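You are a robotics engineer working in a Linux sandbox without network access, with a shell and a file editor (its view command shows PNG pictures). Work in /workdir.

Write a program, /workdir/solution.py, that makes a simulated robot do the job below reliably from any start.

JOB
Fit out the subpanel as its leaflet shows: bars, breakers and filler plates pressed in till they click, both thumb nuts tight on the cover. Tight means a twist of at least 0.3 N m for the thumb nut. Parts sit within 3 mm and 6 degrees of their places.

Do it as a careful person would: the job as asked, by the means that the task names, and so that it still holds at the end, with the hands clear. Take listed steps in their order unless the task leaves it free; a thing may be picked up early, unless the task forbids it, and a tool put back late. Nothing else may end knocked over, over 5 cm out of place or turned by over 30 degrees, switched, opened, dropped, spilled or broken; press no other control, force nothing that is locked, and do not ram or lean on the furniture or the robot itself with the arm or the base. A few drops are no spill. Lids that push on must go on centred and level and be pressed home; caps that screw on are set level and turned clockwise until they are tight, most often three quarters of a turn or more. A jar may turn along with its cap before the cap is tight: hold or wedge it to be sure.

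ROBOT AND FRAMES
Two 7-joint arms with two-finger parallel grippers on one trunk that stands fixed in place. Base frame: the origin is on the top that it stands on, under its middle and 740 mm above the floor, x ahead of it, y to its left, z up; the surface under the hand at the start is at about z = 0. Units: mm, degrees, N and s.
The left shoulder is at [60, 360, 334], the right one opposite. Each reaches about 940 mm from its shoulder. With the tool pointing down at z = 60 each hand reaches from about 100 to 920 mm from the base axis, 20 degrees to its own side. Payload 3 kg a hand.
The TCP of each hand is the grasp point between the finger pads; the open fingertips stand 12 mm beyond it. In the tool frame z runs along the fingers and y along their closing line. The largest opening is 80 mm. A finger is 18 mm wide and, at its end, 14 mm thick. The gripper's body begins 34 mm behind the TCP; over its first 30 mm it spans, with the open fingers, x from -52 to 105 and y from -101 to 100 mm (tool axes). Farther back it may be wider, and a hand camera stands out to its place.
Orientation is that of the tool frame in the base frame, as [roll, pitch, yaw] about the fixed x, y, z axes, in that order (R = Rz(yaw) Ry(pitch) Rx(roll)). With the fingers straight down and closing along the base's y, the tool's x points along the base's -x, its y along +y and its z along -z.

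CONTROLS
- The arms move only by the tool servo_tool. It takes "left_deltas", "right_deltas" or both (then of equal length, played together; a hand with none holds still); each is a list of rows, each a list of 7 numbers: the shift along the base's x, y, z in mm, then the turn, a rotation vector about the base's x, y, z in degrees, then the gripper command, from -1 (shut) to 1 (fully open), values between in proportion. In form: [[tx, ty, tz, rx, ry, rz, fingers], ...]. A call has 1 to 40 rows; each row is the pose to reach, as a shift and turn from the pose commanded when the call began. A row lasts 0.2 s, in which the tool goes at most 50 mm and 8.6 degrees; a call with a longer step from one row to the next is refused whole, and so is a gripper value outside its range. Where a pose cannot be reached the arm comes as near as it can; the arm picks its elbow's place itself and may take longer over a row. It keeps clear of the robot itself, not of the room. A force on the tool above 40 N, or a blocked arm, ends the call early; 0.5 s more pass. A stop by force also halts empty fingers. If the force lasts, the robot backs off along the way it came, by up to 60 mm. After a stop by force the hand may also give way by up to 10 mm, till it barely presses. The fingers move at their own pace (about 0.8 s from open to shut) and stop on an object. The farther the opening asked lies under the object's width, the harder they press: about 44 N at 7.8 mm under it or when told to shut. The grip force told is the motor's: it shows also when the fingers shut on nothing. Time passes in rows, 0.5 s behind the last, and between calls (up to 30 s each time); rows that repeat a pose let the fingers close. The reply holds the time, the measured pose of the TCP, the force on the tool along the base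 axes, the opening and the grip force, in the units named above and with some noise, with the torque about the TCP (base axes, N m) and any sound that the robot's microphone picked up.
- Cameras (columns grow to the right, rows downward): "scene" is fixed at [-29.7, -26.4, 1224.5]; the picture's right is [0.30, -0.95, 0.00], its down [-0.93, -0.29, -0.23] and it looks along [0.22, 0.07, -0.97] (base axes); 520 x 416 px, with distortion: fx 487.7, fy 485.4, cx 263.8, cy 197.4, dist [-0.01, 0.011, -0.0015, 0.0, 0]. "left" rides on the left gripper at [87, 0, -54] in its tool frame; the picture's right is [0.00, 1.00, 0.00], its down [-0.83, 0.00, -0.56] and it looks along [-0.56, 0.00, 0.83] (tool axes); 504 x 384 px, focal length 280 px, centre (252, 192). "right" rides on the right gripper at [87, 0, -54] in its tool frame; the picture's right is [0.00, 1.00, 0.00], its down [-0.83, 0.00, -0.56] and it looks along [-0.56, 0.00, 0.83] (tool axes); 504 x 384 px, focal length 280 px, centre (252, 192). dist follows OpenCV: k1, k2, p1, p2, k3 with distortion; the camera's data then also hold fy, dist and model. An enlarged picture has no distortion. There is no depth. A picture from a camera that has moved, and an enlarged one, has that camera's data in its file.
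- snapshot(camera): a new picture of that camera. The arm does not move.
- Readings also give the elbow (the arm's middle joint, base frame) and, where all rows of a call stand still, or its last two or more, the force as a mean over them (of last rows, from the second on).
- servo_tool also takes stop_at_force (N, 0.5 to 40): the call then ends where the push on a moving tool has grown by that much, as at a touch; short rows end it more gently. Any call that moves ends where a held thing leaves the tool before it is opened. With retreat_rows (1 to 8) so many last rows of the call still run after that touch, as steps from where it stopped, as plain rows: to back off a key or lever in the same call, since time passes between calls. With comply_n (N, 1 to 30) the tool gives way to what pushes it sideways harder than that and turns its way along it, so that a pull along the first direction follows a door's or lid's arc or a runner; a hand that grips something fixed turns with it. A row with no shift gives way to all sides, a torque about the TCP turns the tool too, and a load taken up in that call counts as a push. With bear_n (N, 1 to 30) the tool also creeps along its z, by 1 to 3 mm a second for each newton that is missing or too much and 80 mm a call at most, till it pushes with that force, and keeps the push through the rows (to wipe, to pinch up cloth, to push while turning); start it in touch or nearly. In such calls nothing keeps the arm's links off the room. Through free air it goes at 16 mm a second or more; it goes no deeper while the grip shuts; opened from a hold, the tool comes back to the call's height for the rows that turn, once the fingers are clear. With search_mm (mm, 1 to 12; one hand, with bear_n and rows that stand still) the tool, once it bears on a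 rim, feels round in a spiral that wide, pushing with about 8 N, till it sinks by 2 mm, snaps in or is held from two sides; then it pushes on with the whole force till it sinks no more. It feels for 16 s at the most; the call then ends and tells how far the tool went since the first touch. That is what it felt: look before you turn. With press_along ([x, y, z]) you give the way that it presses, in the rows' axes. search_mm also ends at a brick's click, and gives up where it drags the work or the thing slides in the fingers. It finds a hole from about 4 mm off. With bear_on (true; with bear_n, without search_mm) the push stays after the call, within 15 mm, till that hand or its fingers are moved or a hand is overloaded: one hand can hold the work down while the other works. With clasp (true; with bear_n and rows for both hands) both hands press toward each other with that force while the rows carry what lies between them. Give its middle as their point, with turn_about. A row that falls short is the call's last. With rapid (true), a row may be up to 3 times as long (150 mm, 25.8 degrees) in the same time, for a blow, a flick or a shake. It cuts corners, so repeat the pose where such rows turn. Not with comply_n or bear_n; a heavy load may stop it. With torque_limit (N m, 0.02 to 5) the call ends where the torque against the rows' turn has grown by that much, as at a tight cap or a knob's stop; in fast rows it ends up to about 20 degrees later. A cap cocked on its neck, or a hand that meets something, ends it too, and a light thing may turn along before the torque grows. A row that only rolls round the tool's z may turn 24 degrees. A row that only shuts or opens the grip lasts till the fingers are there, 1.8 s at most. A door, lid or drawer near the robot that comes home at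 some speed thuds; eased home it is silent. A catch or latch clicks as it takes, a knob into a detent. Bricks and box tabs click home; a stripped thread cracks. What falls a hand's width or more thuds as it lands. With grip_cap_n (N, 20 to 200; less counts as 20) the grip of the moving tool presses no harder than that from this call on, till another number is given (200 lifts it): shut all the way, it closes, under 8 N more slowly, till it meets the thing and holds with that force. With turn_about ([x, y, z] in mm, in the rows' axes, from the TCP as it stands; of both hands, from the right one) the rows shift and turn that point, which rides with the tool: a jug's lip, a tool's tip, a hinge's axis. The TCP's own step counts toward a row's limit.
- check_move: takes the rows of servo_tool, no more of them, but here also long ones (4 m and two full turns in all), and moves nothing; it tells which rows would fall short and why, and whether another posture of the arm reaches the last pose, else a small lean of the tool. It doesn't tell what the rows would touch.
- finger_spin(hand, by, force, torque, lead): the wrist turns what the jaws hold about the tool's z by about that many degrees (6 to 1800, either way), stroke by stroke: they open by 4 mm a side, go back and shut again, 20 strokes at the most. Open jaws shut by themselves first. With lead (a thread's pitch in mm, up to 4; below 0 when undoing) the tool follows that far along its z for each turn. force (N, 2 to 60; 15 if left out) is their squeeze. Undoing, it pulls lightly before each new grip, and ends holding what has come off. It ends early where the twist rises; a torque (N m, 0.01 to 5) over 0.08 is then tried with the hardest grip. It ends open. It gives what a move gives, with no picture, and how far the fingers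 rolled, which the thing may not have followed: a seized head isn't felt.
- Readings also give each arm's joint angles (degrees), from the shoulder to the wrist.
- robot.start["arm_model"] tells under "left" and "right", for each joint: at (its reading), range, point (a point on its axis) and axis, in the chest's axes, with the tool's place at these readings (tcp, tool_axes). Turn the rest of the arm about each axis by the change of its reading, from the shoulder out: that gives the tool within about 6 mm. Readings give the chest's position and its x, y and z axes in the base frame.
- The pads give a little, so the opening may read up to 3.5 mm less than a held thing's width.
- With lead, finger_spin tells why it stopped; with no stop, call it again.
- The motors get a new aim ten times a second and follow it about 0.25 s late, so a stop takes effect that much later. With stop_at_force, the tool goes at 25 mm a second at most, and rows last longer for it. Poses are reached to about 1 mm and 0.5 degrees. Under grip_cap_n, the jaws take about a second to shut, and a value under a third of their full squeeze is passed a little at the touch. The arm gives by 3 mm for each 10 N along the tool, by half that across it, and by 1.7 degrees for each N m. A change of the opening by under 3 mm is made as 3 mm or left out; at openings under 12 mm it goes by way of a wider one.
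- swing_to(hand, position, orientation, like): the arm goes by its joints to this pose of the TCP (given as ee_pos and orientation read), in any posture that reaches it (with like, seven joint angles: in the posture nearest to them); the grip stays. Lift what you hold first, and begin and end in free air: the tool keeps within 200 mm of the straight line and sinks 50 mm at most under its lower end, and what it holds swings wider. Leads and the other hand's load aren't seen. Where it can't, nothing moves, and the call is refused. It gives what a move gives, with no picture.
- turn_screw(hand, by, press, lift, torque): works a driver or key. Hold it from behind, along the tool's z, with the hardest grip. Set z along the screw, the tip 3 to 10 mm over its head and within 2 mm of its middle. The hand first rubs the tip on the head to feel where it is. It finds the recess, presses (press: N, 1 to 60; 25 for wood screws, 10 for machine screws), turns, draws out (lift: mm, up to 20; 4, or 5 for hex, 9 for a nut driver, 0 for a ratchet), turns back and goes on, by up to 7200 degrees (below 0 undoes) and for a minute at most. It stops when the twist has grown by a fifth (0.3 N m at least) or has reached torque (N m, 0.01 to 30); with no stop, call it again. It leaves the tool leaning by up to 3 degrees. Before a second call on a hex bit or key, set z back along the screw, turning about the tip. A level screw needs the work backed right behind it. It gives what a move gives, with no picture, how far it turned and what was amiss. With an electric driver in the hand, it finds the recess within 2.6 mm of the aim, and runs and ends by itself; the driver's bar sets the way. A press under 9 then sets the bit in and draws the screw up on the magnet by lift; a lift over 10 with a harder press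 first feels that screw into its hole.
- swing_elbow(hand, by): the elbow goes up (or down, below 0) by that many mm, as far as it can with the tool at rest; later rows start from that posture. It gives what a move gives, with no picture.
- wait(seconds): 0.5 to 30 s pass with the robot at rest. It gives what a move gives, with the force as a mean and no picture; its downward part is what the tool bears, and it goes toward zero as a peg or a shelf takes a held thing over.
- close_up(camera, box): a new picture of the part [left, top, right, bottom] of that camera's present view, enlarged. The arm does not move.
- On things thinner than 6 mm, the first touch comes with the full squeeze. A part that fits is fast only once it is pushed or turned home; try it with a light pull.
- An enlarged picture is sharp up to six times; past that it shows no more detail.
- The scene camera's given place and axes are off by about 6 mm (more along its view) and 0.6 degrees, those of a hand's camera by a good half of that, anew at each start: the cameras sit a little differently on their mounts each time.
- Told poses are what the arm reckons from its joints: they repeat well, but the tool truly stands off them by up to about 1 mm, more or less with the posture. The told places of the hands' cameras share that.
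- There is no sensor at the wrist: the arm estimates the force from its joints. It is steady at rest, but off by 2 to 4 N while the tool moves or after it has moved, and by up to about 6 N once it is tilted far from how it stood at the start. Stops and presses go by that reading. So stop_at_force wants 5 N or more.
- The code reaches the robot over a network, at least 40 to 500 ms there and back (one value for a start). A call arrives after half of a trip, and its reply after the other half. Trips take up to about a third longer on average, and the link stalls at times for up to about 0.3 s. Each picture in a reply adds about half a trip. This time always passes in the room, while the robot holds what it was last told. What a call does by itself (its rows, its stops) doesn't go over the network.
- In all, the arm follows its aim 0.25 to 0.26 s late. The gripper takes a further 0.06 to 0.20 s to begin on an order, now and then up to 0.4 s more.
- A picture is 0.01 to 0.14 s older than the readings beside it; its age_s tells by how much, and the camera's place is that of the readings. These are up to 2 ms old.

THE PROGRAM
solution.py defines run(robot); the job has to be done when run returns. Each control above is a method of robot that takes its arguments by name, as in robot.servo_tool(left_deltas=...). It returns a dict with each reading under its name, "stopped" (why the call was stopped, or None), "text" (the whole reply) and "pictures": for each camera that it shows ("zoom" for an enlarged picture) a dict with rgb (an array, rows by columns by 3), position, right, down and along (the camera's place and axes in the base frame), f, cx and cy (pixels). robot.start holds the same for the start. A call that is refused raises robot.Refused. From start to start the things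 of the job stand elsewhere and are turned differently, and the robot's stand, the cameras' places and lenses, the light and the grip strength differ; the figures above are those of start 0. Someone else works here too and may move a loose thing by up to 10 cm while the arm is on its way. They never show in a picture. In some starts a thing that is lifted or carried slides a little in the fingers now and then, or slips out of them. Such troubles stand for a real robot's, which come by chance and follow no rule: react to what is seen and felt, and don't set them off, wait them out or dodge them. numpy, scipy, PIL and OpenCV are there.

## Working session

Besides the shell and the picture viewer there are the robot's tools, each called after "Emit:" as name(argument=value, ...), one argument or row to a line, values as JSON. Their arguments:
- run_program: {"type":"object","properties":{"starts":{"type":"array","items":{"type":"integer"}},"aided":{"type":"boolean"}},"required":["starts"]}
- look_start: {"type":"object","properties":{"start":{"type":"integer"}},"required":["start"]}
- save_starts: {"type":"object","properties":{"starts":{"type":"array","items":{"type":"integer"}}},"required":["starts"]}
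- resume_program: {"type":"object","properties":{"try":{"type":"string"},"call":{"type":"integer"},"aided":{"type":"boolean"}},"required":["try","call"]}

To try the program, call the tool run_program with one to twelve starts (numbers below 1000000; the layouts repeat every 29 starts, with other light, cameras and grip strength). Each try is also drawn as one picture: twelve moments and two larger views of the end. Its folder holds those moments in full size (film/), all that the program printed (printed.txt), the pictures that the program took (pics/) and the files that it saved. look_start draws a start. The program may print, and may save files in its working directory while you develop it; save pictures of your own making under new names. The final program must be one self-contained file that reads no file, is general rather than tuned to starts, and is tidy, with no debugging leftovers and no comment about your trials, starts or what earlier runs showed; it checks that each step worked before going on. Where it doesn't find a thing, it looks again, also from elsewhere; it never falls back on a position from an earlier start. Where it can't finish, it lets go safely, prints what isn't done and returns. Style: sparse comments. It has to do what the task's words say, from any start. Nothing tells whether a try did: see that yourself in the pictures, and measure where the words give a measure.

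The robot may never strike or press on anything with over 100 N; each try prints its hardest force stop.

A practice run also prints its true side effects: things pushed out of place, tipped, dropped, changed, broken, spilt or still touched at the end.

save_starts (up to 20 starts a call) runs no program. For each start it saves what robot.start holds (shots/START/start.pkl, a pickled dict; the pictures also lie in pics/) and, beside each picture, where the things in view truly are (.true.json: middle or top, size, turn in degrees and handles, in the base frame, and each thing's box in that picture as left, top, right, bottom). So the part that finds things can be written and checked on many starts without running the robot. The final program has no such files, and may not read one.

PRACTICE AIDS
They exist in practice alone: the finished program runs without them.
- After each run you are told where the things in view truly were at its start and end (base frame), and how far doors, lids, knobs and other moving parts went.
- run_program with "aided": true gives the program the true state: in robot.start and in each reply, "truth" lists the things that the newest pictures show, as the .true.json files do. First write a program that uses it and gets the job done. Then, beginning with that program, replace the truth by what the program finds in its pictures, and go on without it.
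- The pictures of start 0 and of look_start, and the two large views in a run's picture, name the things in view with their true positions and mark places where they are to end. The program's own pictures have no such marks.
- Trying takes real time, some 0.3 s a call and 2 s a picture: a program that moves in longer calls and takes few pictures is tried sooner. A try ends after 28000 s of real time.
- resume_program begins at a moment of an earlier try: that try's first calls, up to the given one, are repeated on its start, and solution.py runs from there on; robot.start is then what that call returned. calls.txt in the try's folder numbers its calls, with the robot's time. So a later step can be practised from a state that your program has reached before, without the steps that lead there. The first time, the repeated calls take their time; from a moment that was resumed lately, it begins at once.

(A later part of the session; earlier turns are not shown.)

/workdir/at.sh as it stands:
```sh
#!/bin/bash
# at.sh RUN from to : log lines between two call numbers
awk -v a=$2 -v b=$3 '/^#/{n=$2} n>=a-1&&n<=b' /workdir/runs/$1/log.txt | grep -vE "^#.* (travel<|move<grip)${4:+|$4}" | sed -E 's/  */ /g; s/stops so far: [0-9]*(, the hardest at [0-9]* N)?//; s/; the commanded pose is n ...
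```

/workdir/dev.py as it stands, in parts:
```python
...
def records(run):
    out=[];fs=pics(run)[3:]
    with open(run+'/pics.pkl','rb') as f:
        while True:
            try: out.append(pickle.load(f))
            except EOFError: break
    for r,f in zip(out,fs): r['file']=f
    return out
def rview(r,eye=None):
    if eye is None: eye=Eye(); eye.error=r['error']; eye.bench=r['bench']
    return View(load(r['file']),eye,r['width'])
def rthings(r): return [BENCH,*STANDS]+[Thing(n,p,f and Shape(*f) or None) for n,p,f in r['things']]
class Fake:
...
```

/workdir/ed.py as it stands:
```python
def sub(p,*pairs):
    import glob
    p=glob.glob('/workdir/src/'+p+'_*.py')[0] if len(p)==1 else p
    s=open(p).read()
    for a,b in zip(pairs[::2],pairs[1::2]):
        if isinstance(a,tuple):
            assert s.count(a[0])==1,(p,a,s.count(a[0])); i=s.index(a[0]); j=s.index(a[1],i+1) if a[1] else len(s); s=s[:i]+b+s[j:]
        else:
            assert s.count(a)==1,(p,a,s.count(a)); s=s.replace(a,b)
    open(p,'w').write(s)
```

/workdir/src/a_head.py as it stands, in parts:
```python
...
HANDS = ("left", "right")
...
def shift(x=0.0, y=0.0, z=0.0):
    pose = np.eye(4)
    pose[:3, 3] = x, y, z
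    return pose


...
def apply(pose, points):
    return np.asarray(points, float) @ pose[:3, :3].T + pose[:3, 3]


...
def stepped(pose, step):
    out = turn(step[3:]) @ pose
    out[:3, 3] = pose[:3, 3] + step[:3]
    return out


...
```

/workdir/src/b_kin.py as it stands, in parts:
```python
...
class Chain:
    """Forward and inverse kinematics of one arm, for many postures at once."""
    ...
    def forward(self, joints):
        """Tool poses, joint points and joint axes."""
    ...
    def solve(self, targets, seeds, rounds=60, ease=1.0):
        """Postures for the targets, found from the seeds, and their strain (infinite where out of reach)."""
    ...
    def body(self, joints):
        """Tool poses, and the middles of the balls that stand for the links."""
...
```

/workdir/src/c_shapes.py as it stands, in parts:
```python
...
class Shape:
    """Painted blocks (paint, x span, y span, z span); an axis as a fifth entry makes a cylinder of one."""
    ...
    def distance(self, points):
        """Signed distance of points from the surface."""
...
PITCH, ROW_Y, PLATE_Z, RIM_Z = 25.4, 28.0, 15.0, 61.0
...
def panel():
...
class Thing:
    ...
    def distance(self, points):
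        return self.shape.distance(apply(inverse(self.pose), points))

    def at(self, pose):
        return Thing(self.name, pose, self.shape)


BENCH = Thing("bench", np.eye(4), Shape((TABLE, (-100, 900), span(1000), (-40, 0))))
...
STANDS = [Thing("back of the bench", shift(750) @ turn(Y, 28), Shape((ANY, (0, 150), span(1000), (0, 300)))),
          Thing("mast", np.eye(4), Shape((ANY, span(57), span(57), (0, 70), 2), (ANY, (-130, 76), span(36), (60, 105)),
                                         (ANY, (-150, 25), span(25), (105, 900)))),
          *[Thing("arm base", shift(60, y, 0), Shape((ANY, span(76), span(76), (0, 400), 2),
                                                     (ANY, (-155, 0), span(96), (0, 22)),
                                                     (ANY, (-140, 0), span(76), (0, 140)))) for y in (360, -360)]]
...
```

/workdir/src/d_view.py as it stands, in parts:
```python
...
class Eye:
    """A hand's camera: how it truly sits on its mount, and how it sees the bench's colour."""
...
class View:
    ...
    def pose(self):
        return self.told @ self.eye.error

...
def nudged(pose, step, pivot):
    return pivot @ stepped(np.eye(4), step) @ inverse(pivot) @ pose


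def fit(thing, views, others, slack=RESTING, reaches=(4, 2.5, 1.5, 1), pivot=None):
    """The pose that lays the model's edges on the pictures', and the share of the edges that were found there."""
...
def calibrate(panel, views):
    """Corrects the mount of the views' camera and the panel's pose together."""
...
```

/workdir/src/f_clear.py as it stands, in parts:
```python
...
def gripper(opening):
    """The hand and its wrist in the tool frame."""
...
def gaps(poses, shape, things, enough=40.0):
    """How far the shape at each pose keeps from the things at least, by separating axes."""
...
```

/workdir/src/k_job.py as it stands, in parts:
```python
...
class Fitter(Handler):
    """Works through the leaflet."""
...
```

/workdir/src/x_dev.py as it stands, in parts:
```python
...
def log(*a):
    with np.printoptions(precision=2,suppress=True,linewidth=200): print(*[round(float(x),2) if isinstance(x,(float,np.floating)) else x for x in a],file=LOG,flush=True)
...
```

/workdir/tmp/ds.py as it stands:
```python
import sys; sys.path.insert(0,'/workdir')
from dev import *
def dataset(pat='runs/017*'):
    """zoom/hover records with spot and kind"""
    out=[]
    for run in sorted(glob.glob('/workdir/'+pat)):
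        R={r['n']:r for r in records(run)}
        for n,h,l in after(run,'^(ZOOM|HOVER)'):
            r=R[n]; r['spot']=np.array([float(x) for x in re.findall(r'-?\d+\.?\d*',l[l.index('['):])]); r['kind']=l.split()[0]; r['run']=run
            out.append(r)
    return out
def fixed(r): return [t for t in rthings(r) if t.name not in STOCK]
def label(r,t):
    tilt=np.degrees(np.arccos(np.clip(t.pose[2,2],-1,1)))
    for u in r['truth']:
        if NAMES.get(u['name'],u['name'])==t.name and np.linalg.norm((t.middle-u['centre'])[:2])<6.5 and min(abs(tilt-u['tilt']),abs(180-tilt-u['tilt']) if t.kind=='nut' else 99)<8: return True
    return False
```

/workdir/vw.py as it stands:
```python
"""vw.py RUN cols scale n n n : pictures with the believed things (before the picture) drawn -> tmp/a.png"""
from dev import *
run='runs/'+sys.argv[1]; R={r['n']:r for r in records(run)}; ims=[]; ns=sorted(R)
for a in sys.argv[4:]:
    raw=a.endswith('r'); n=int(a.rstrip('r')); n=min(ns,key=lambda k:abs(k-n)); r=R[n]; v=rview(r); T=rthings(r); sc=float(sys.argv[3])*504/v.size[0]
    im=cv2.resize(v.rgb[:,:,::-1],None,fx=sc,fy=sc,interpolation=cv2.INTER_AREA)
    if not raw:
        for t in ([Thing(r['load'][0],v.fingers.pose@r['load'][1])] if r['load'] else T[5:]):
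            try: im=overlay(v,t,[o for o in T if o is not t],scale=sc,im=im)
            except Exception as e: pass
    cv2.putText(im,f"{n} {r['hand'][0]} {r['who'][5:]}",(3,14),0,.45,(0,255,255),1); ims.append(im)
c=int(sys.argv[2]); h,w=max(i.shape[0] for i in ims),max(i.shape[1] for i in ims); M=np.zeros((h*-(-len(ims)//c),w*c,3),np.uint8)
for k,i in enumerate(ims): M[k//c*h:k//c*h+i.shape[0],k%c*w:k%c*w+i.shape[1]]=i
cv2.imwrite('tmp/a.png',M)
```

```bash
cd /workdir && export OMP_NUM_THREADS=1; ./at.sh 024_start5 189 207 'swing|look'; python3 vw.py 024_start5 3 0.85 192 199 203
```

```text
 locate 0.8s ['filler plate'] [290.69 369.9 15. ] -> None
AUDIT ok cover [392.13 625.9 23.4 ] 1.4 4.12 4 0.84
AUDIT ok rest [387.54 524.36 8.99] 1.6 0.02 0 0.21
AUDIT ok thumb nut [469.69 148.31 9. ] 1.35 0.0 0 0.86
AUDIT BAD white bar [440.07 271.4 7.41] 1.01 102.0 96 0.51
AUDIT ok filler plate [157.96 10.27 11. ] 2.06 0.0 0 0.9
AUDIT ok red breaker [175.97 -208.34 12.55] 2.14 90.0 90 0.87
AUDIT ok blue breaker [465.95 -95.35 12.55] 2.45 90.0 90 0.63
AUDIT ok blue breaker [356.11 -127.64 12.55] 1.92 90.0 90 0.65
AUDIT ok filler plate [150.72 -65.52 11. ] 1.36 0.0 0 0.99
AUDIT ok yellow breaker [459.07 -263.18 12.55] 1.93 90.0 90 0.61
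AUDIT ok main breaker [603.21 -57.37 25.25] 1.9 90.0 90 0.82
AUDIT ok green bar [499.98 34.48 7.41] 1.14 102.0 102 0.63
AUDIT ok red breaker [265.76 -325.1 12.55] 2.5 90.0 90 0.85
AUDIT ok thumb nut [502.57 308.3 9. ] 0.82 0.0 0 0.7
AUDIT MISSED ('blue breaker', (319.0, 8.0, 35.0))
>> put_in white bar call 188 t 292.3
>> drag white bar [440.07 271.4 7.41] left 2.37 [30.19 45.75 0. 0. 0. -30. ] 50.0 [-0. 21.63 9.35] [0. -0.94 0.34]
 locate 1.4s ['white bar'] [440.07 271.4 7.41] -> white bar [440.38 270.7 7.41] z [-0.94 -0.29 -0.21] x [0.29 -0.96 -0. ] 0.68
# 194 l move<feel<drag 310.8 [443. 271.7 37.2] F [-1.4 0.8 1.3] w 49.9 s10
# 195 l move<feel<drag 313.1 [443.7 271.3 31.3] F [-1.1 -0.1 1.8] w 49.9 s7 stopped in row 8 (left hand): the force on the tool changed by as much as was asked; the commanded pose now lies on the row's line, as far along
# 196 l move<drag<g 316.0 [472. 321.5 30.8] F [-3.2 -2. 13.5] w 49.2 {'bear_n': 10, 'press_along': [0, 0, -1]}
# 197 l move<dip<__exit__ 318.8 [471. 322.7 125.4] F [-1.3 0.7 0.6] w 49.9 
 locate 1.3s ['white bar'] [469.5 322.1 7.4] -> white bar [465.83 321.41 7.4 ] z [-0.95 0.21 -0.21] x [-0.22 -0.98 -0. ] 0.86
>> pick white bar [465.83 321.41 7.4 ] left 9.69 24 [-38. 8.52 12. ] [0.26 -0.97 -0. ]
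 locate 1.0s ['white bar'] [465.83 321.41 7.4 ] -> white bar [467. 320.87 7.4 ] z [-0.95 0.22 -0.21] x [-0.22 -0.98 0. ] 0.66
# 205 l move<feel<pick 332.3 [475.5 360.1 76.2] F [-1.1 -0.9 1.6] w 40.1 s10
# 206 l move<feel<pick 336.0 [475.4 360.5 25.3] F [-0.6 -0.4 1.4] w 40.1 s10  stopped in row 16 (left hand): the force on the tool passed its limit at 47 N 
# 207 l move<dip<__exit__ 338.6 [475.5 360.7 116. ] F [0.3 0.9 -0.1] w 40.1 
SETBACK 207 the white bar was missed
>> take_stock [467. 320.87] ['white bar', 'blue breaker']
```

View /workdir/tmp/a.png

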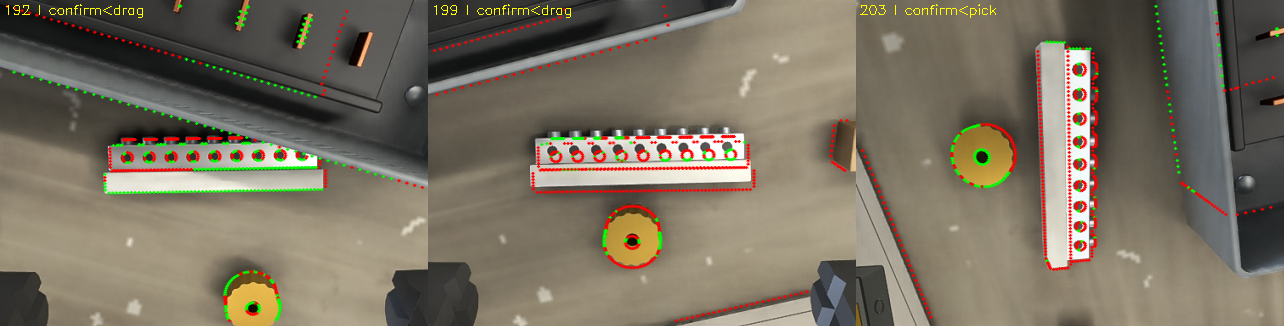

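```bash
cd /workdir && export OMP_NUM_THREADS=1; grep -hE "^ +(calibrate|best_fit)" runs/024_start{5,4}/log.txt | sed -E 's/  */ /g' | grep -v -E "cover|rest" | cut -c1-200; grep -E "^# .*(calibrate|find_panel)" runs/024_start5/log.txt | grep -E "close_up|snapshot" | cut -d' ' -f2,3 | tr '\n' ' '
```

```text
 best_fit 1.5s panel [322.43 197.79 40.51] z [0. 0. 1.] x [-0. -1. 0.] 0.37
 best_fit 4.3s leaflet [702.83 287.3 92.54] z [-0.88 -0.01 0.47] x [ 0.01 -1. 0. ] 0.39
 calibrate 6.3s [ 0.27 1.3 1.64 -0. -0.04 -0.2 ] [323.7 199.99 -0.07 -0.03 0.03 -90.1 ]
 calibrate 6.5s [-1.35 2.48 1.15 -0.29 0.29 0.66] [324.03 174.7 -0.22 -0.01 -0.01 -90.2 ]
 best_fit 1.4s panel [324.63 -1.88 40.51] z [ 0. -0. 1.] x [-0. -1. -0.] 0.31
 best_fit 4.4s leaflet [711.19 38.35 92.54] z [-0.88 -0. 0.47] x [ 0. -1. -0.] 0.42
 calibrate 9.2s [ 2.65 0.57 2.71 -0.06 -0.28 0.16] [323.74 0.06 0.11 -0.14 0.06 -90.23]
 calibrate 8.3s [-3.89 -0.15 5.26 -0.06 0.54 0.27] [324.66 -0.09 0.17 -0.17 0.12 -89.98]
5 l 10 r 23 r 24 r 27 r 28 r 31 r 32 r 35 r 36 r 39 r 40 r 43 r 44 r 50 l 51 l 55 l 56 l 60 l 61 l 64 l 65 l 69 l 70 l 74 l 75 l 
```

```bash
cd /workdir && export OMP_NUM_THREADS=1; python3 - <<'EOF'
from ed import sub
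sub('d',
'''    """Corrects the mount of the views' camera and the panel's pose together."""
    eye, pivot = views[0].eye, shift(*panel.middle)
    slack =''','''    """Fits the mount of the views' camera and the panel's pose together; gives the share of edges found, and both."""
    eye, pivot = views[0].eye, shift(*panel.middle)
    eye.error, slack = np.eye(4),''',
'''        panel.pose, eye.error = nudged(panel.pose, step[:6], pivot), stepped(eye.error, step[6:])
''','''        panel.pose, eye.error = nudged(panel.pose, step[:6], pivot), stepped(eye.error, step[6:])
    return fit(panel, views, [BENCH], reaches=(1,))[1], panel.pose, eye.error
''')
sub('h',
('''        fits = [fit(self.panel.at(''','''    def find_cover'''),
'''        fits = [calibrate(self.panel.at(self.panel.pose @ shift(x)), views) for x in (0, -PITCH, PITCH)]
        _, self.panel.pose, arm.eye.error = max(fits, key=operator.itemgetter(0))

''')
EOF
cat > tmp/c1.py <<'EOF'
from ds import *
for run in sorted(glob.glob('/workdir/runs/024*5'))+sorted(glob.glob('/workdir/runs/024*4')):
    R=records(run)
    for h in HANDS:
        rs=[r for r in R if 'calibrate' in r['who'] and r['hand']==h]; e=Eye(); e.bench=rs[0]['bench']; V=[rview(r,e) for r in rs]; p=rthings(rs[0])[6]
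        print(run[-3:],h,[(round(f[0],2),f[1][:2,3].round(1)) for f in [calibrate(p.at(p.pose@shift(x)),V) for x in (0,-PITCH,PITCH)]])
EOF
python3 tmp/c1.py; python3 vw.py 024_start4 3 0.85 416 515 623 677 731 937
```

```text
rt5 left [(np.float64(1.0), array([566.5, 286. ])), (np.float64(1.0), array([566.2, 311.4])), (np.float64(1.0), array([566.7, 260.6]))]
rt5 right [(np.float64(1.0), array([565.7, 287.9])), (np.float64(1.0), array([565.7, 313.3])), (np.float64(0.88), array([565.2, 265.3]))]
rt4 left [(np.float64(0.46), array([575.1,  58.7])), (np.float64(0.46), array([564. ,  64.5])), (np.float64(0.39), array([555.2,  56.7]))]
rt4 right [(0.0, array([565.7,  38.3])), (0.0, array([565.7,  63.7])), (0.0, array([565.7,  12.9]))]
```

View /workdir/tmp/a.png

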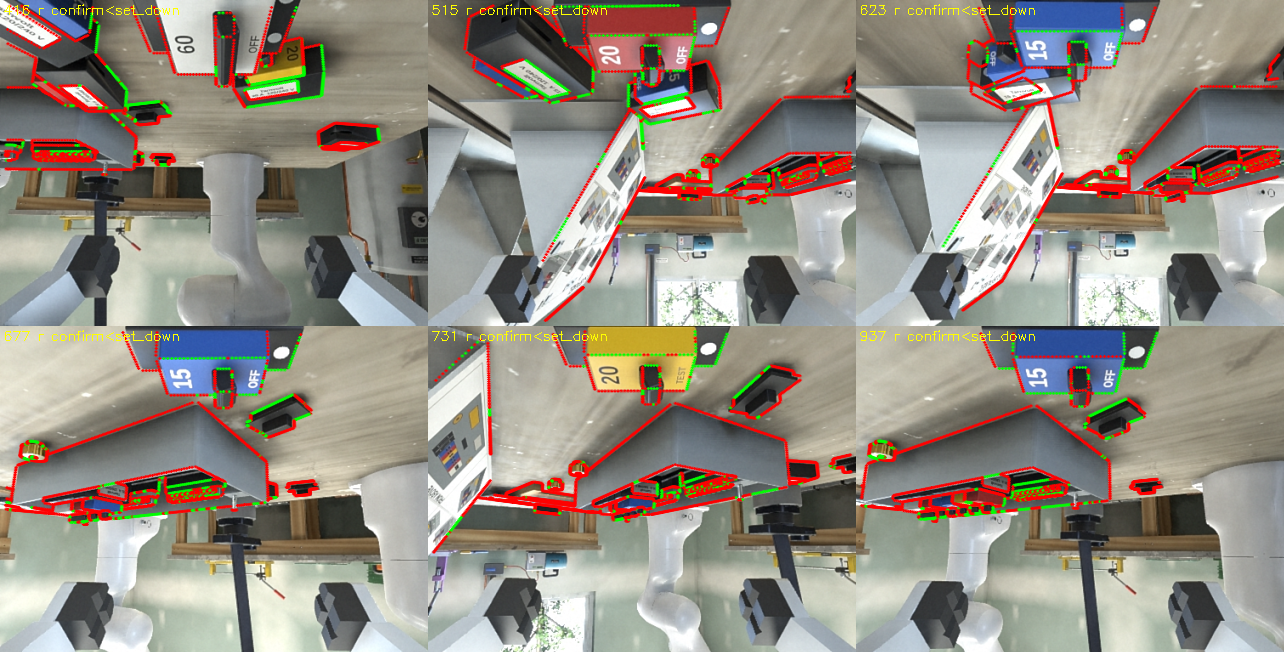

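```bash
cd /workdir && export OMP_NUM_THREADS=1; sed -i 's/rthings(rs\[0\])\[6\]/rthings(rs[0])[5]/; s/round(f\[0\],2)/round(float(f[0]),2)/' tmp/c1.py; python3 tmp/c1.py; ./at.sh 024_start4 149 290 'swing|look|dip|s10 *$' | grep -E "drag|locate" | grep -v None | sed -E 's/locate.*-> white bar/ ->/; s/stopped in row.*asked.*//; s/\{.bear.*\}//' | cut -c1-150 | head -42; python3 vw.py 024_start4 3 0.8 163 187 210
```

```text
rt5 left [(0.81, array([324.1, 200.1])), (0.6, array([324.2, 225.5])), (0.61, array([324. , 174.7]))]
rt5 right [(0.86, array([323.7, 200. ])), (0.65, array([323.7, 225.4])), (0.68, array([323.7, 174.6]))]
rt4 left [(0.84, array([324.7,  -0.1])), (0.64, array([324.6,  25.3])), (0.65, array([324.7, -25.5]))]
rt4 right [(0.81, array([323.7,   0.1])), (0.61, array([323.9,  25.4])), (0.62, array([323.6, -25.4]))]
>> drag white bar [517.65 27.74 12. ] left 1.39 [-15. -0. 0. 0. -0. 60.] 0 [0. 0. 36.] [-0. -0. -1.]
  -> [518.69 28.05 12. ] z [0. -0. 1.] x [-0.14 0.99 0. ] 0.65
# 157 l move<feel<drag 242.0 [519. 27.7 44.7] F [-1.6 0. 0. ] w 0.0 s10
# 158 l move<feel<drag 244.3 [518.9 27.7 36.3] F [-1.5 -0.2 1.1] w 0.0 s7 
# 159 l move<drag<g 248.9 [506.2 27.5 36.2] F [3.5 0.2 9.3] w 0.0 
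  -> [508.4 28.09 12. ] z [0. 0. 1.] x [-0.33 0.94 0. ] 0.5
>> drag white bar [508.4 28.09 12. ] left 1.38 [0. 15. 0. -0. 0. 60.] 0 [0. 0. 36.] [-0. -0. -1.]
  -> [505.41 26.87 12. ] z [0. 0. 1.] x [-0.33 0.94 0. ] 0.64
# 169 l move<feel<drag 269.8 [505.1 26.7 44. ] F [0. -1. 1.4] w 0.0 s10
# 170 l move<feel<drag 272.2 [505.3 26.7 36.1] F [-0.1 -0.5 1.3] w 0.0 s7 
# 171 l move<drag<g 276.9 [510.6 40.8 36.2] F [0.8 -4.1 10.2] w 0.0 
  -> [504.47 34.58 12. ] z [0. -0. 1.] x [-0.37 0.93 0. ] 0.49
>> drag white bar [504.47 34.58 12. ] left 1.36 [7.5 12.99 0. 0. 0. 60. ] 0 [0. 0. 36.] [-0. -0. -1.]
  -> [501.85 33.36 12. ] z [0. -0. 1.] x [-0.37 0.93 0. ] 0.62
# 181 l move<feel<drag 297.3 [502. 33.7 43.7] F [-0.2 -0.1 -0.3] w 0.0 s10
# 182 l move<feel<drag 299.6 [501.9 33.6 36.2] F [-0.5 0.9 -0.4] w 0.0 s7 
# 183 l move<drag<g 304.2 [512.6 46.5 36.1] F [-1.4 -0.3 10.9] w 0.0 
  -> [503.74 35.83 12. ] z [-0. -0. 1.] x [-0.44 0.9 -0. ] 0.56
>> drag white bar [503.74 35.83 12. ] left 1.36 [7.5 12.99 0. -0. -0. 60. ] 0 [-0. -0. 36.] [0. 0. -1.]
  -> [502.81 35.21 12. ] z [0. -0. 1.] x [-0.4 0.91 0. ] 0.62
# 193 l move<feel<drag 323.8 [502.2 35.7 43.6] F [0.3 -1. 0.8] w 0.0 s10
# 194 l move<feel<drag 326.2 [503.5 34.5 36.6] F [-0.8 -0.3 0.3] w 0.0 s7 
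# 195 l move<drag<g 331.1 [510.4 49.3 29.5] F [-1.8 0.4 -0.2] w 0.0 
  -> [502.85 37.84 12. ] z [-0. -0. 1.] x [-0.42 0.91 0. ] 0.5
>> drag white bar [502.85 37.84 12. ] left 1.36 [7.5 12.99 0. -0. -0. 60. ] 0 [0. -0. 36.] [-0. 0. -1.]
  -> [500.64 36.58 12. ] z [0. -0. 1.] x [-0.42 0.91 0. ] 0.62
# 204 l move<feel<drag 350.4 [500.7 36.1 43.5] F [-0.6 0.5 -0.2] w 0.0 s10
# 205 l move<feel<drag 352.6 [500.4 36.2 36.1] F [0.3 0.5 -1.2] w 0.2 s7  stopped in row 8 (left hand): the force on the tool passed its limit at 40 N
# 206 l move<drag<g 357.2 [510.6 49.1 36.4] F [-1.5 -0.8 9.3] w 0.0  
  -> [502.13 38.16 12. ] z [-0. -0. 1.] x [-0.4 0.91 0. ] 0.54
>> drag white bar [502.13 38.16 12. ] left 1.36 [15. 0. 0. 0. -0. 30.] 0 [0. -0. 36.] [-0. 0. -1.]
  -> [500.6 37.17 12. ] z [0. -0. 1.] x [-0.44 0.9 0. ] 0.63
# 216 l move<feel<drag 377.8 [501. 37.5 43.7] F [0.2 -0.5 0.8] w 0.0 s10 
# 217 l move<feel<drag 380.1 [500.8 37.1 36.4] F [0.7 -0.2 0.1] w 0.0 s7  
# 218 l move<drag<g 380.9 [500.7 37.2 36.9] F [0.9 -0.8 -1.4] w 0.0   stopped in row 2 (left hand): the force on the tool passed its limit at 40 N 
  -> [500.68 37.5 12. ] z [0. -0. 1.] x [-0.44 0.9 0. ] 0.62
>> drag white bar [500.68 37.5 12. ] left 1.36 [7.5 -12.99 0. 0. -0. 60. ] 0 [0. 0. 36.] [-0. -0. -1.]
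  -> [500.56 37.48 12. ] z [0. -0. 1.] x [-0.44 0.9 0. ] 0.61
# 226 l move<feel<drag 399.0 [501.1 37.7 43.8] F [-1.2 0. 1.1] w 0.0 s10 
# 227 l move<feel<drag 401.2 [500.6 37.2 36.4] F [-1.2 0.7 0.5] w 0.0 s7  
# 228 l move<drag<g 406.1 [508.7 24.6 36.3] F [-3. 4. 11.2] w 0.0  
 locate 1.0s ['green bar'] [450.5 -73.85 12. ] -> green bar [448.37 -83.86 12. ] z [-0. 0. 1.] x [0.17 0.98 -0. ] 0.65
```

View /workdir/tmp/a.png

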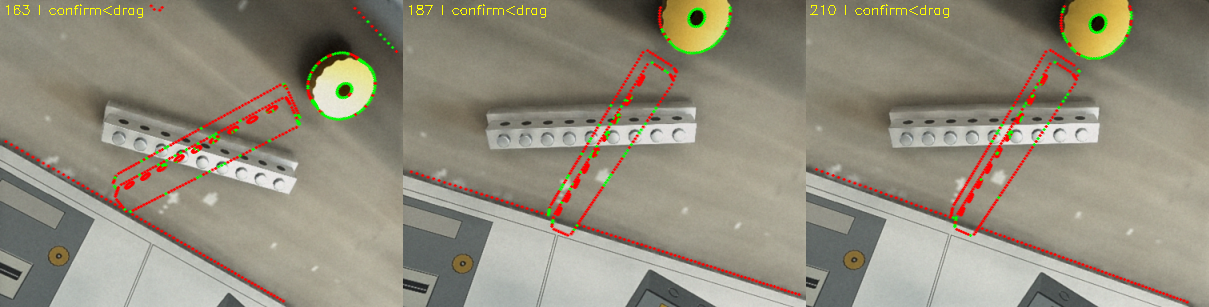

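```bash
cd /workdir && export OMP_NUM_THREADS=1; (./at.sh 024_start0 451 704; ./at.sh 024_start0 730 900;./at.sh 024_start4 444 520 )| grep -E "^>> (pick|set_down|seat|put)" | cut -c1-150
```

```text
>> put_in yellow breaker call 451 t 822.3
>> pick yellow breaker [563.42 4.3 12.55] right 13.54 44 [2. -34. 22.] [-1. -0. -0.]
>> set_down [485.5 -340. 12.5] [1. -0. 0.]
>> pick yellow breaker [519.04 -340.44 12.55] right 8.09 46 [4.85 0. 59.85] [-0.71 -0. -0.71]
>> set_down [519.98 -339.96 0. ] [0. 0. 1.]
>> pick yellow breaker [519.46 -340.33 34.5 ] right 2.21 46 [0. 0. 57.] [-0. -0. -1.]
>> seat yellow breaker right 1.99 [0. -1. 0.]
>> put_in red breaker call 525 t 961.2
>> pick red breaker [111.73 34.65 12.55] right 15.69 44 [16.5 -34. 22. ] [-1. -0. -0.]
>> set_down [549.88 -357.25 12.5 ] [-0.87 0.5 0. ]
>> pick red breaker [519.33 -340.04 12.55] right 8.54 46 [4.85 0. 59.85] [-0.71 -0. -0.71]
>> set_down [519.96 -339.98 0. ] [0. 0. 1.]
>> pick red breaker [519.45 -340.17 34.5 ] right 2.2 46 [0. 0. 57.] [-0. -0. -1.]
>> seat red breaker right 1.85 [0. -1. 0.]
>> put_in blue breaker call 599 t 1101.2
>> pick blue breaker [122.15 -75.45 12.55] left 13.23 58 [4.89 13.21 29. ] [-0.87 0.5 -0. ]
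>> set_down [337.25 -50.12 12.5 ] [-0.5 -0.87 0. ]
>> pick blue breaker [322.11 -81.98 12.55] left 8.36 46 [4.85 0. 59.85] [-0.71 -0. -0.71]
>> set_down [399.95 -80. 0. ] [0. 0. 1.]
>> pick blue breaker [349.8 -20.82 12.55] left 8.31 46 [4.85 0. 59.85] [-0.71 -0. -0.71]
>> set_down [479.95 -80. 0. ] [0. 0. 1.]
>> pick blue breaker [480.39 -80.32 34.5 ] right 2.23 46 [0. 0. 57.] [-0. -0. -1.]
>> seat blue breaker right 1.59 [0. -1. -0.02]
>> put_in cover call 704 t 1303.0
>> pick cover [276.56 600.94 22.42] left 4.57 14 [0. -21. 17.] [-0. -0. -1.]
>> pick cover [276.65 601.12 22.65] left 4.78 14 [0. -21. 17.] [-0. -0. -1.]
>> set_down [440. -80. 0.] [0. 0. 1.]
>> pick cover [440.12 -79.9 12.5 ] right 2.98 14 [0. -21. 17.] [-0. -0. -1.]
>> seat cover right 2.63 [0. -1. 0.]
>> put_in thumb nut call 786 t 1457.5
>> pick thumb nut [460.25 165.88 9. ] left 7.62 26.6 [0.8 0. 17.92] [-0.26 0. -0.97]
>> set_down [400. -80. 0.] [0. 0. 1.]
>> pick thumb nut [399.44 -80.55 9. ] right 2.62 26.6 [0. 0. 16.] [-0. -0. -1.]
>> seat thumb nut right 2.29 [0. -1. 0.]
>> put_in thumb nut call 848 t 1966.9
>> pick thumb nut [216.14 133.63 9. ] right 7.82 26.6 [-0.8 0. 17.92] [0.26 -0. -0.97]
>> pick thumb nut [215.95 133.91 9. ] right 11.2 26.6 [-2.79 0. 18.89] [0.5 -0. -0.87]
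>> set_down [320. -80. 0.] [0. 0. 1.]
>> pick thumb nut [319.22 -79.82 9. ] left 2.18 26.6 [0. 0. 16.] [-0. -0. -1.]
>> put_in red breaker call 444 t 852.9
>> pick red breaker [445. -180.82 12.55] right 12.45 58 [3.92 18.8 29. ] [-0.97 -0.26 -0. ]
>> set_down [560. -354.5 12.5] [0. 1. 0.]
>> pick red breaker [558.47 -319.95 12.55] right 12.18 46 [3.92 0. 56.8 ] [-0.97 -0. -0.26]
>> set_down [525.5 -320. 12.5] [1. -0. 0.]
>> pick red breaker [558.17 -319.34 12.55] right 9.28 46 [4.85 0. 59.85] [-0.71 -0. -0.71]
>> set_down [560. -319.95 0. ] [0. 0. 1.]
>> pick red breaker [559.23 -321.39 34.5 ] right 1.99 46 [0. 0. 57.] [-0. -0. -1.]
```

```bash
cd /workdir && python3 - <<'EOF'
import glob,re,numpy as np
for f in sorted(glob.glob('runs/0[12]*/log.txt')):
    last={}; L=open(f).read().split('\n'); n=0
    for i,l in enumerate(L):
        m=re.match(r'# (\d+) ([lr]) (\S+) ([\d.]+) \[([^\]]*)\]',l)
        if not m: continue
        p=np.array(m[5].split(),float)
        if 'seize' in m[3] or ('grip<pick' in m[3]): last[m[2]]=(p,float(m[4]))
        if 'left the tool' in l and m[2] in last: print(f[5:-8],m[1],m[3][:22],(p-last[m[2]][0]).round(),round(float(m[4])-last[m[2]][1],1),re.findall(r'in row \d+|heard: \w+',l))
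EOF
./at.sh 024_start4 846 866 'look' | grep -E "pick red|left the|-> red" | cut -c1-200;  ./at.sh 024_start4 1274 1300 'look' | grep -E "pick fil|left the|-> fil" | cut -c1-200; ./at.sh 024_start0 638 641
```

```text
014_start0 13 swing<travel<hover [  1. -41. 114.] 11.6 []
016_start0 546 move<set_down<g [ 329. -261.   31.] 16.7 ['in row 6']
016_start4 153 move<pick<g [-0. -0. 80.] 2.0 ['in row 8']
016_start4 216 move<pick<g [-0. -1. 79.] 2.1 ['in row 8']
016_start4 320 move<pick<g [-1. -0. 76.] 1.9 ['in row 7']
024_start0 264 move<dip<__exit__ [-0.  0. 52.] 1.8 ['in row 5']
024_start0 641 swing<travel<hover [ 43.  49. 145.] 9.5 ['heard: thud']
024_start4 558 move<dip<__exit__ [  0.   0. 101.] 2.9 ['in row 10']
024_start4 854 swing<travel<hover [-49. 112. 107.] 7.1 ['heard: thud']
024_start4 1289 swing<travel<hover [-19.  35. 112.] 5.0 ['heard: thud']
 locate 0.8s ['red breaker'] [498.81 -259.74 34.5 ] -> red breaker [499.58 -261.28 34.5 ] z [0. -0. 1.] x [0.5 -0.87 -0. ] 0.48
# 854 r swing<travel<hover 1623.6 [450.7 -148.7 164.3] F [-0.3 -0.1 0.5] w 0.0 heard: thud  stopped (right hand): the held thing left the tool
SETBACK 854 the right arm did not get through: stopped (right hand): the held thing left the tool
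 locate 0.9s ['red breaker'] [453.61 -171.6 15. ] -> red breaker [452.51 -172.1 34.5 ] z [0. -0. 1.] x [0.38 -0.92 -0. ] 0.67
>> pick red breaker [452.51 -172.1 34.5 ] left 2.81 46 [0. 0. 57.] [-0. -0. -1.]
 locate 1.1s ['red breaker'] [452.51 -172.1 34.5 ] -> red breaker [453.66 -172.76 34.5 ] z [0. 0. 1.] x [0.38 -0.92 0. ] 0.66
 locate 0.6s ['filler plate'] [480. -260. 11.] -> filler plate [489.72 -265.78 11. ] z [-0. -0. 1.] x [-0.86 0.5 -0. ] 1.0
>> pick filler plate [489.72 -265.78 11. ] right 2.18 28 [0. 0. 23.] [-0. -0. -1.]
 locate 0.5s ['filler plate'] [489.72 -265.78 11. ] -> filler plate [488.15 -265.27 11. ] z [0. -0. 1.] x [0.86 -0.5 -0. ] 0.99
# 1289 r swing<travel<hover 3226.5 [468.9 -230.3 135. ] F [0.4 1.1 0.4] w 0.0 heard: thud  stopped (right hand): the held thing left the tool
SETBACK 1289 the right arm did not get through: stopped (right hand): the held thing left the tool
 locate 0.4s ['filler plate'] [475.97 -225.72 15. ] -> filler plate [476.29 -227.05 11. ] z [-0. -0. 1.] x [-0.98 0.18 0. ] 0.99
>> pick filler plate [476.29 -227.05 11. ] right 2.69 28 [0. 0. 23.] [-0. -0. -1.]
 locate 0.5s ['filler plate'] [476.29 -227.05 11. ] -> filler plate [476.26 -226.66 11. ] z [0. -0. 1.] x [-0.98 0.18 0. ] 0.99
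# 637 l look<gauge<gauge close_up
 gauge 0.2s True 0.95 0.95 [5.26 0.08 60.15] [-0.71 -0. -0.71]
# 638 l move<dip<__exit__ 1173.3 [309.2 -103.3 117. ] F [-0.8 1.1 -2. ] w 45.6 
# 639 l look<gauge<gauge close_up
 gauge 0.2s True 0.94 0.94 [5.63 0.05 60.27] [-0.71 -0. -0.71]
>> set_down [399.95 -80. 0. ] [0. 0. 1.]
# 641 l swing<travel<hover 1179.9 [352.6 -54. 163. ] F [-0.1 1.5 -0.1] w 0.0 heard: thud stopped (left hand): the held thing left the tool
SETBACK 641 the left arm did not get through: stopped (left hand): the held thing left the tool
SETBACK 641 the blue breaker slipped out of the fingers
>> take_stock [362.52 -31.33] ['blue breaker']
```

```bash
cd /workdir && export OMP_NUM_THREADS=1
cat > tmp/q1.py <<'EOF'
from ds import *
room=Fitter(Fake(0)); R={r['n']:r for r in records('/workdir/runs/024_start0')}; a=room.left
ns=[n for n in R if 705<n<745 and 'confirm' in R[n]['who']]
for n,z in zip(ns,(72,27)):
    q=R[n]['joints']; T=a.chain.forward(q)[0][0]; T[2,3]=z; q2=a.chain.solve(T[None],q,20,0)[0]; tools,balls=a.chain.body(q2); _,pts,ax=a.chain.forward(q2)
    print(n,q,q2[0],'x',T[:3,0],'wrist',pts[0,4],'flange',apply(T,(0,0,-210)))
    print('  hand-base',gaps(T[None],gripper(30),[STANDS[2]],300),'hand-balls',(Thing('h',T,gripper(30)).distance(balls[0,:9])-Chain.RADII[:9]),'balls-base',STANDS[2].distance(balls[0,5:])-Chain.RADII[5:])
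    print('  ball-ball',(np.linalg.norm(balls[0,9:,None]-balls[0,:4],axis=2)-Chain.RADII[9:,None]-Chain.RADII[:4]).min(1))
EOF
python3 tmp/q1.py; grep -h "near the robot\|meet the robot" runs/0*/log.txt | wc -l;  grep -l "near the robot" runs/0*/log.txt
```

```text
713 [  3.2 -29.8 -70.8 170.7 -55.6  30.9 -72.2] [  43.49   -9.46 -108.63  170.22  -47.33    8.22  -76.59] x [-0.53  0.85 -0.03] wrist [162.83 561.49 274.15] flange [246.02 589.31 281.68]
  hand-base [116.16] hand-balls [215.13 110.66 193.41 227.76 277.16 264.5  279.6  193.88 101.22] balls-base [188.16 179.91 164.41  97.94  72.41 134.24 145.76  92.22]
  ball-ball [ 46.57  91.58 109.95  53.84]
735 [-110.7  -41.1   78.   168.3   70.6   45.6   24.5] [-148.98  -33.68  120.91  160.38   94.48   30.26    5.3 ] x [ 0.53 -0.85  0.04] wrist [285.16 513.93 236.59] flange [245.43 592.54 236.63]
  hand-base [118.11] hand-balls [122.63 241.39 205.72 244.02 294.89 301.82 279.55 224.74 134.12] balls-base [167.7  170.74 178.96 136.69 128.3   86.2   69.63 138.74]
  ball-ball [ 95.35  49.84  54.47 114.26]
16
runs/024_start0/log.txt
```

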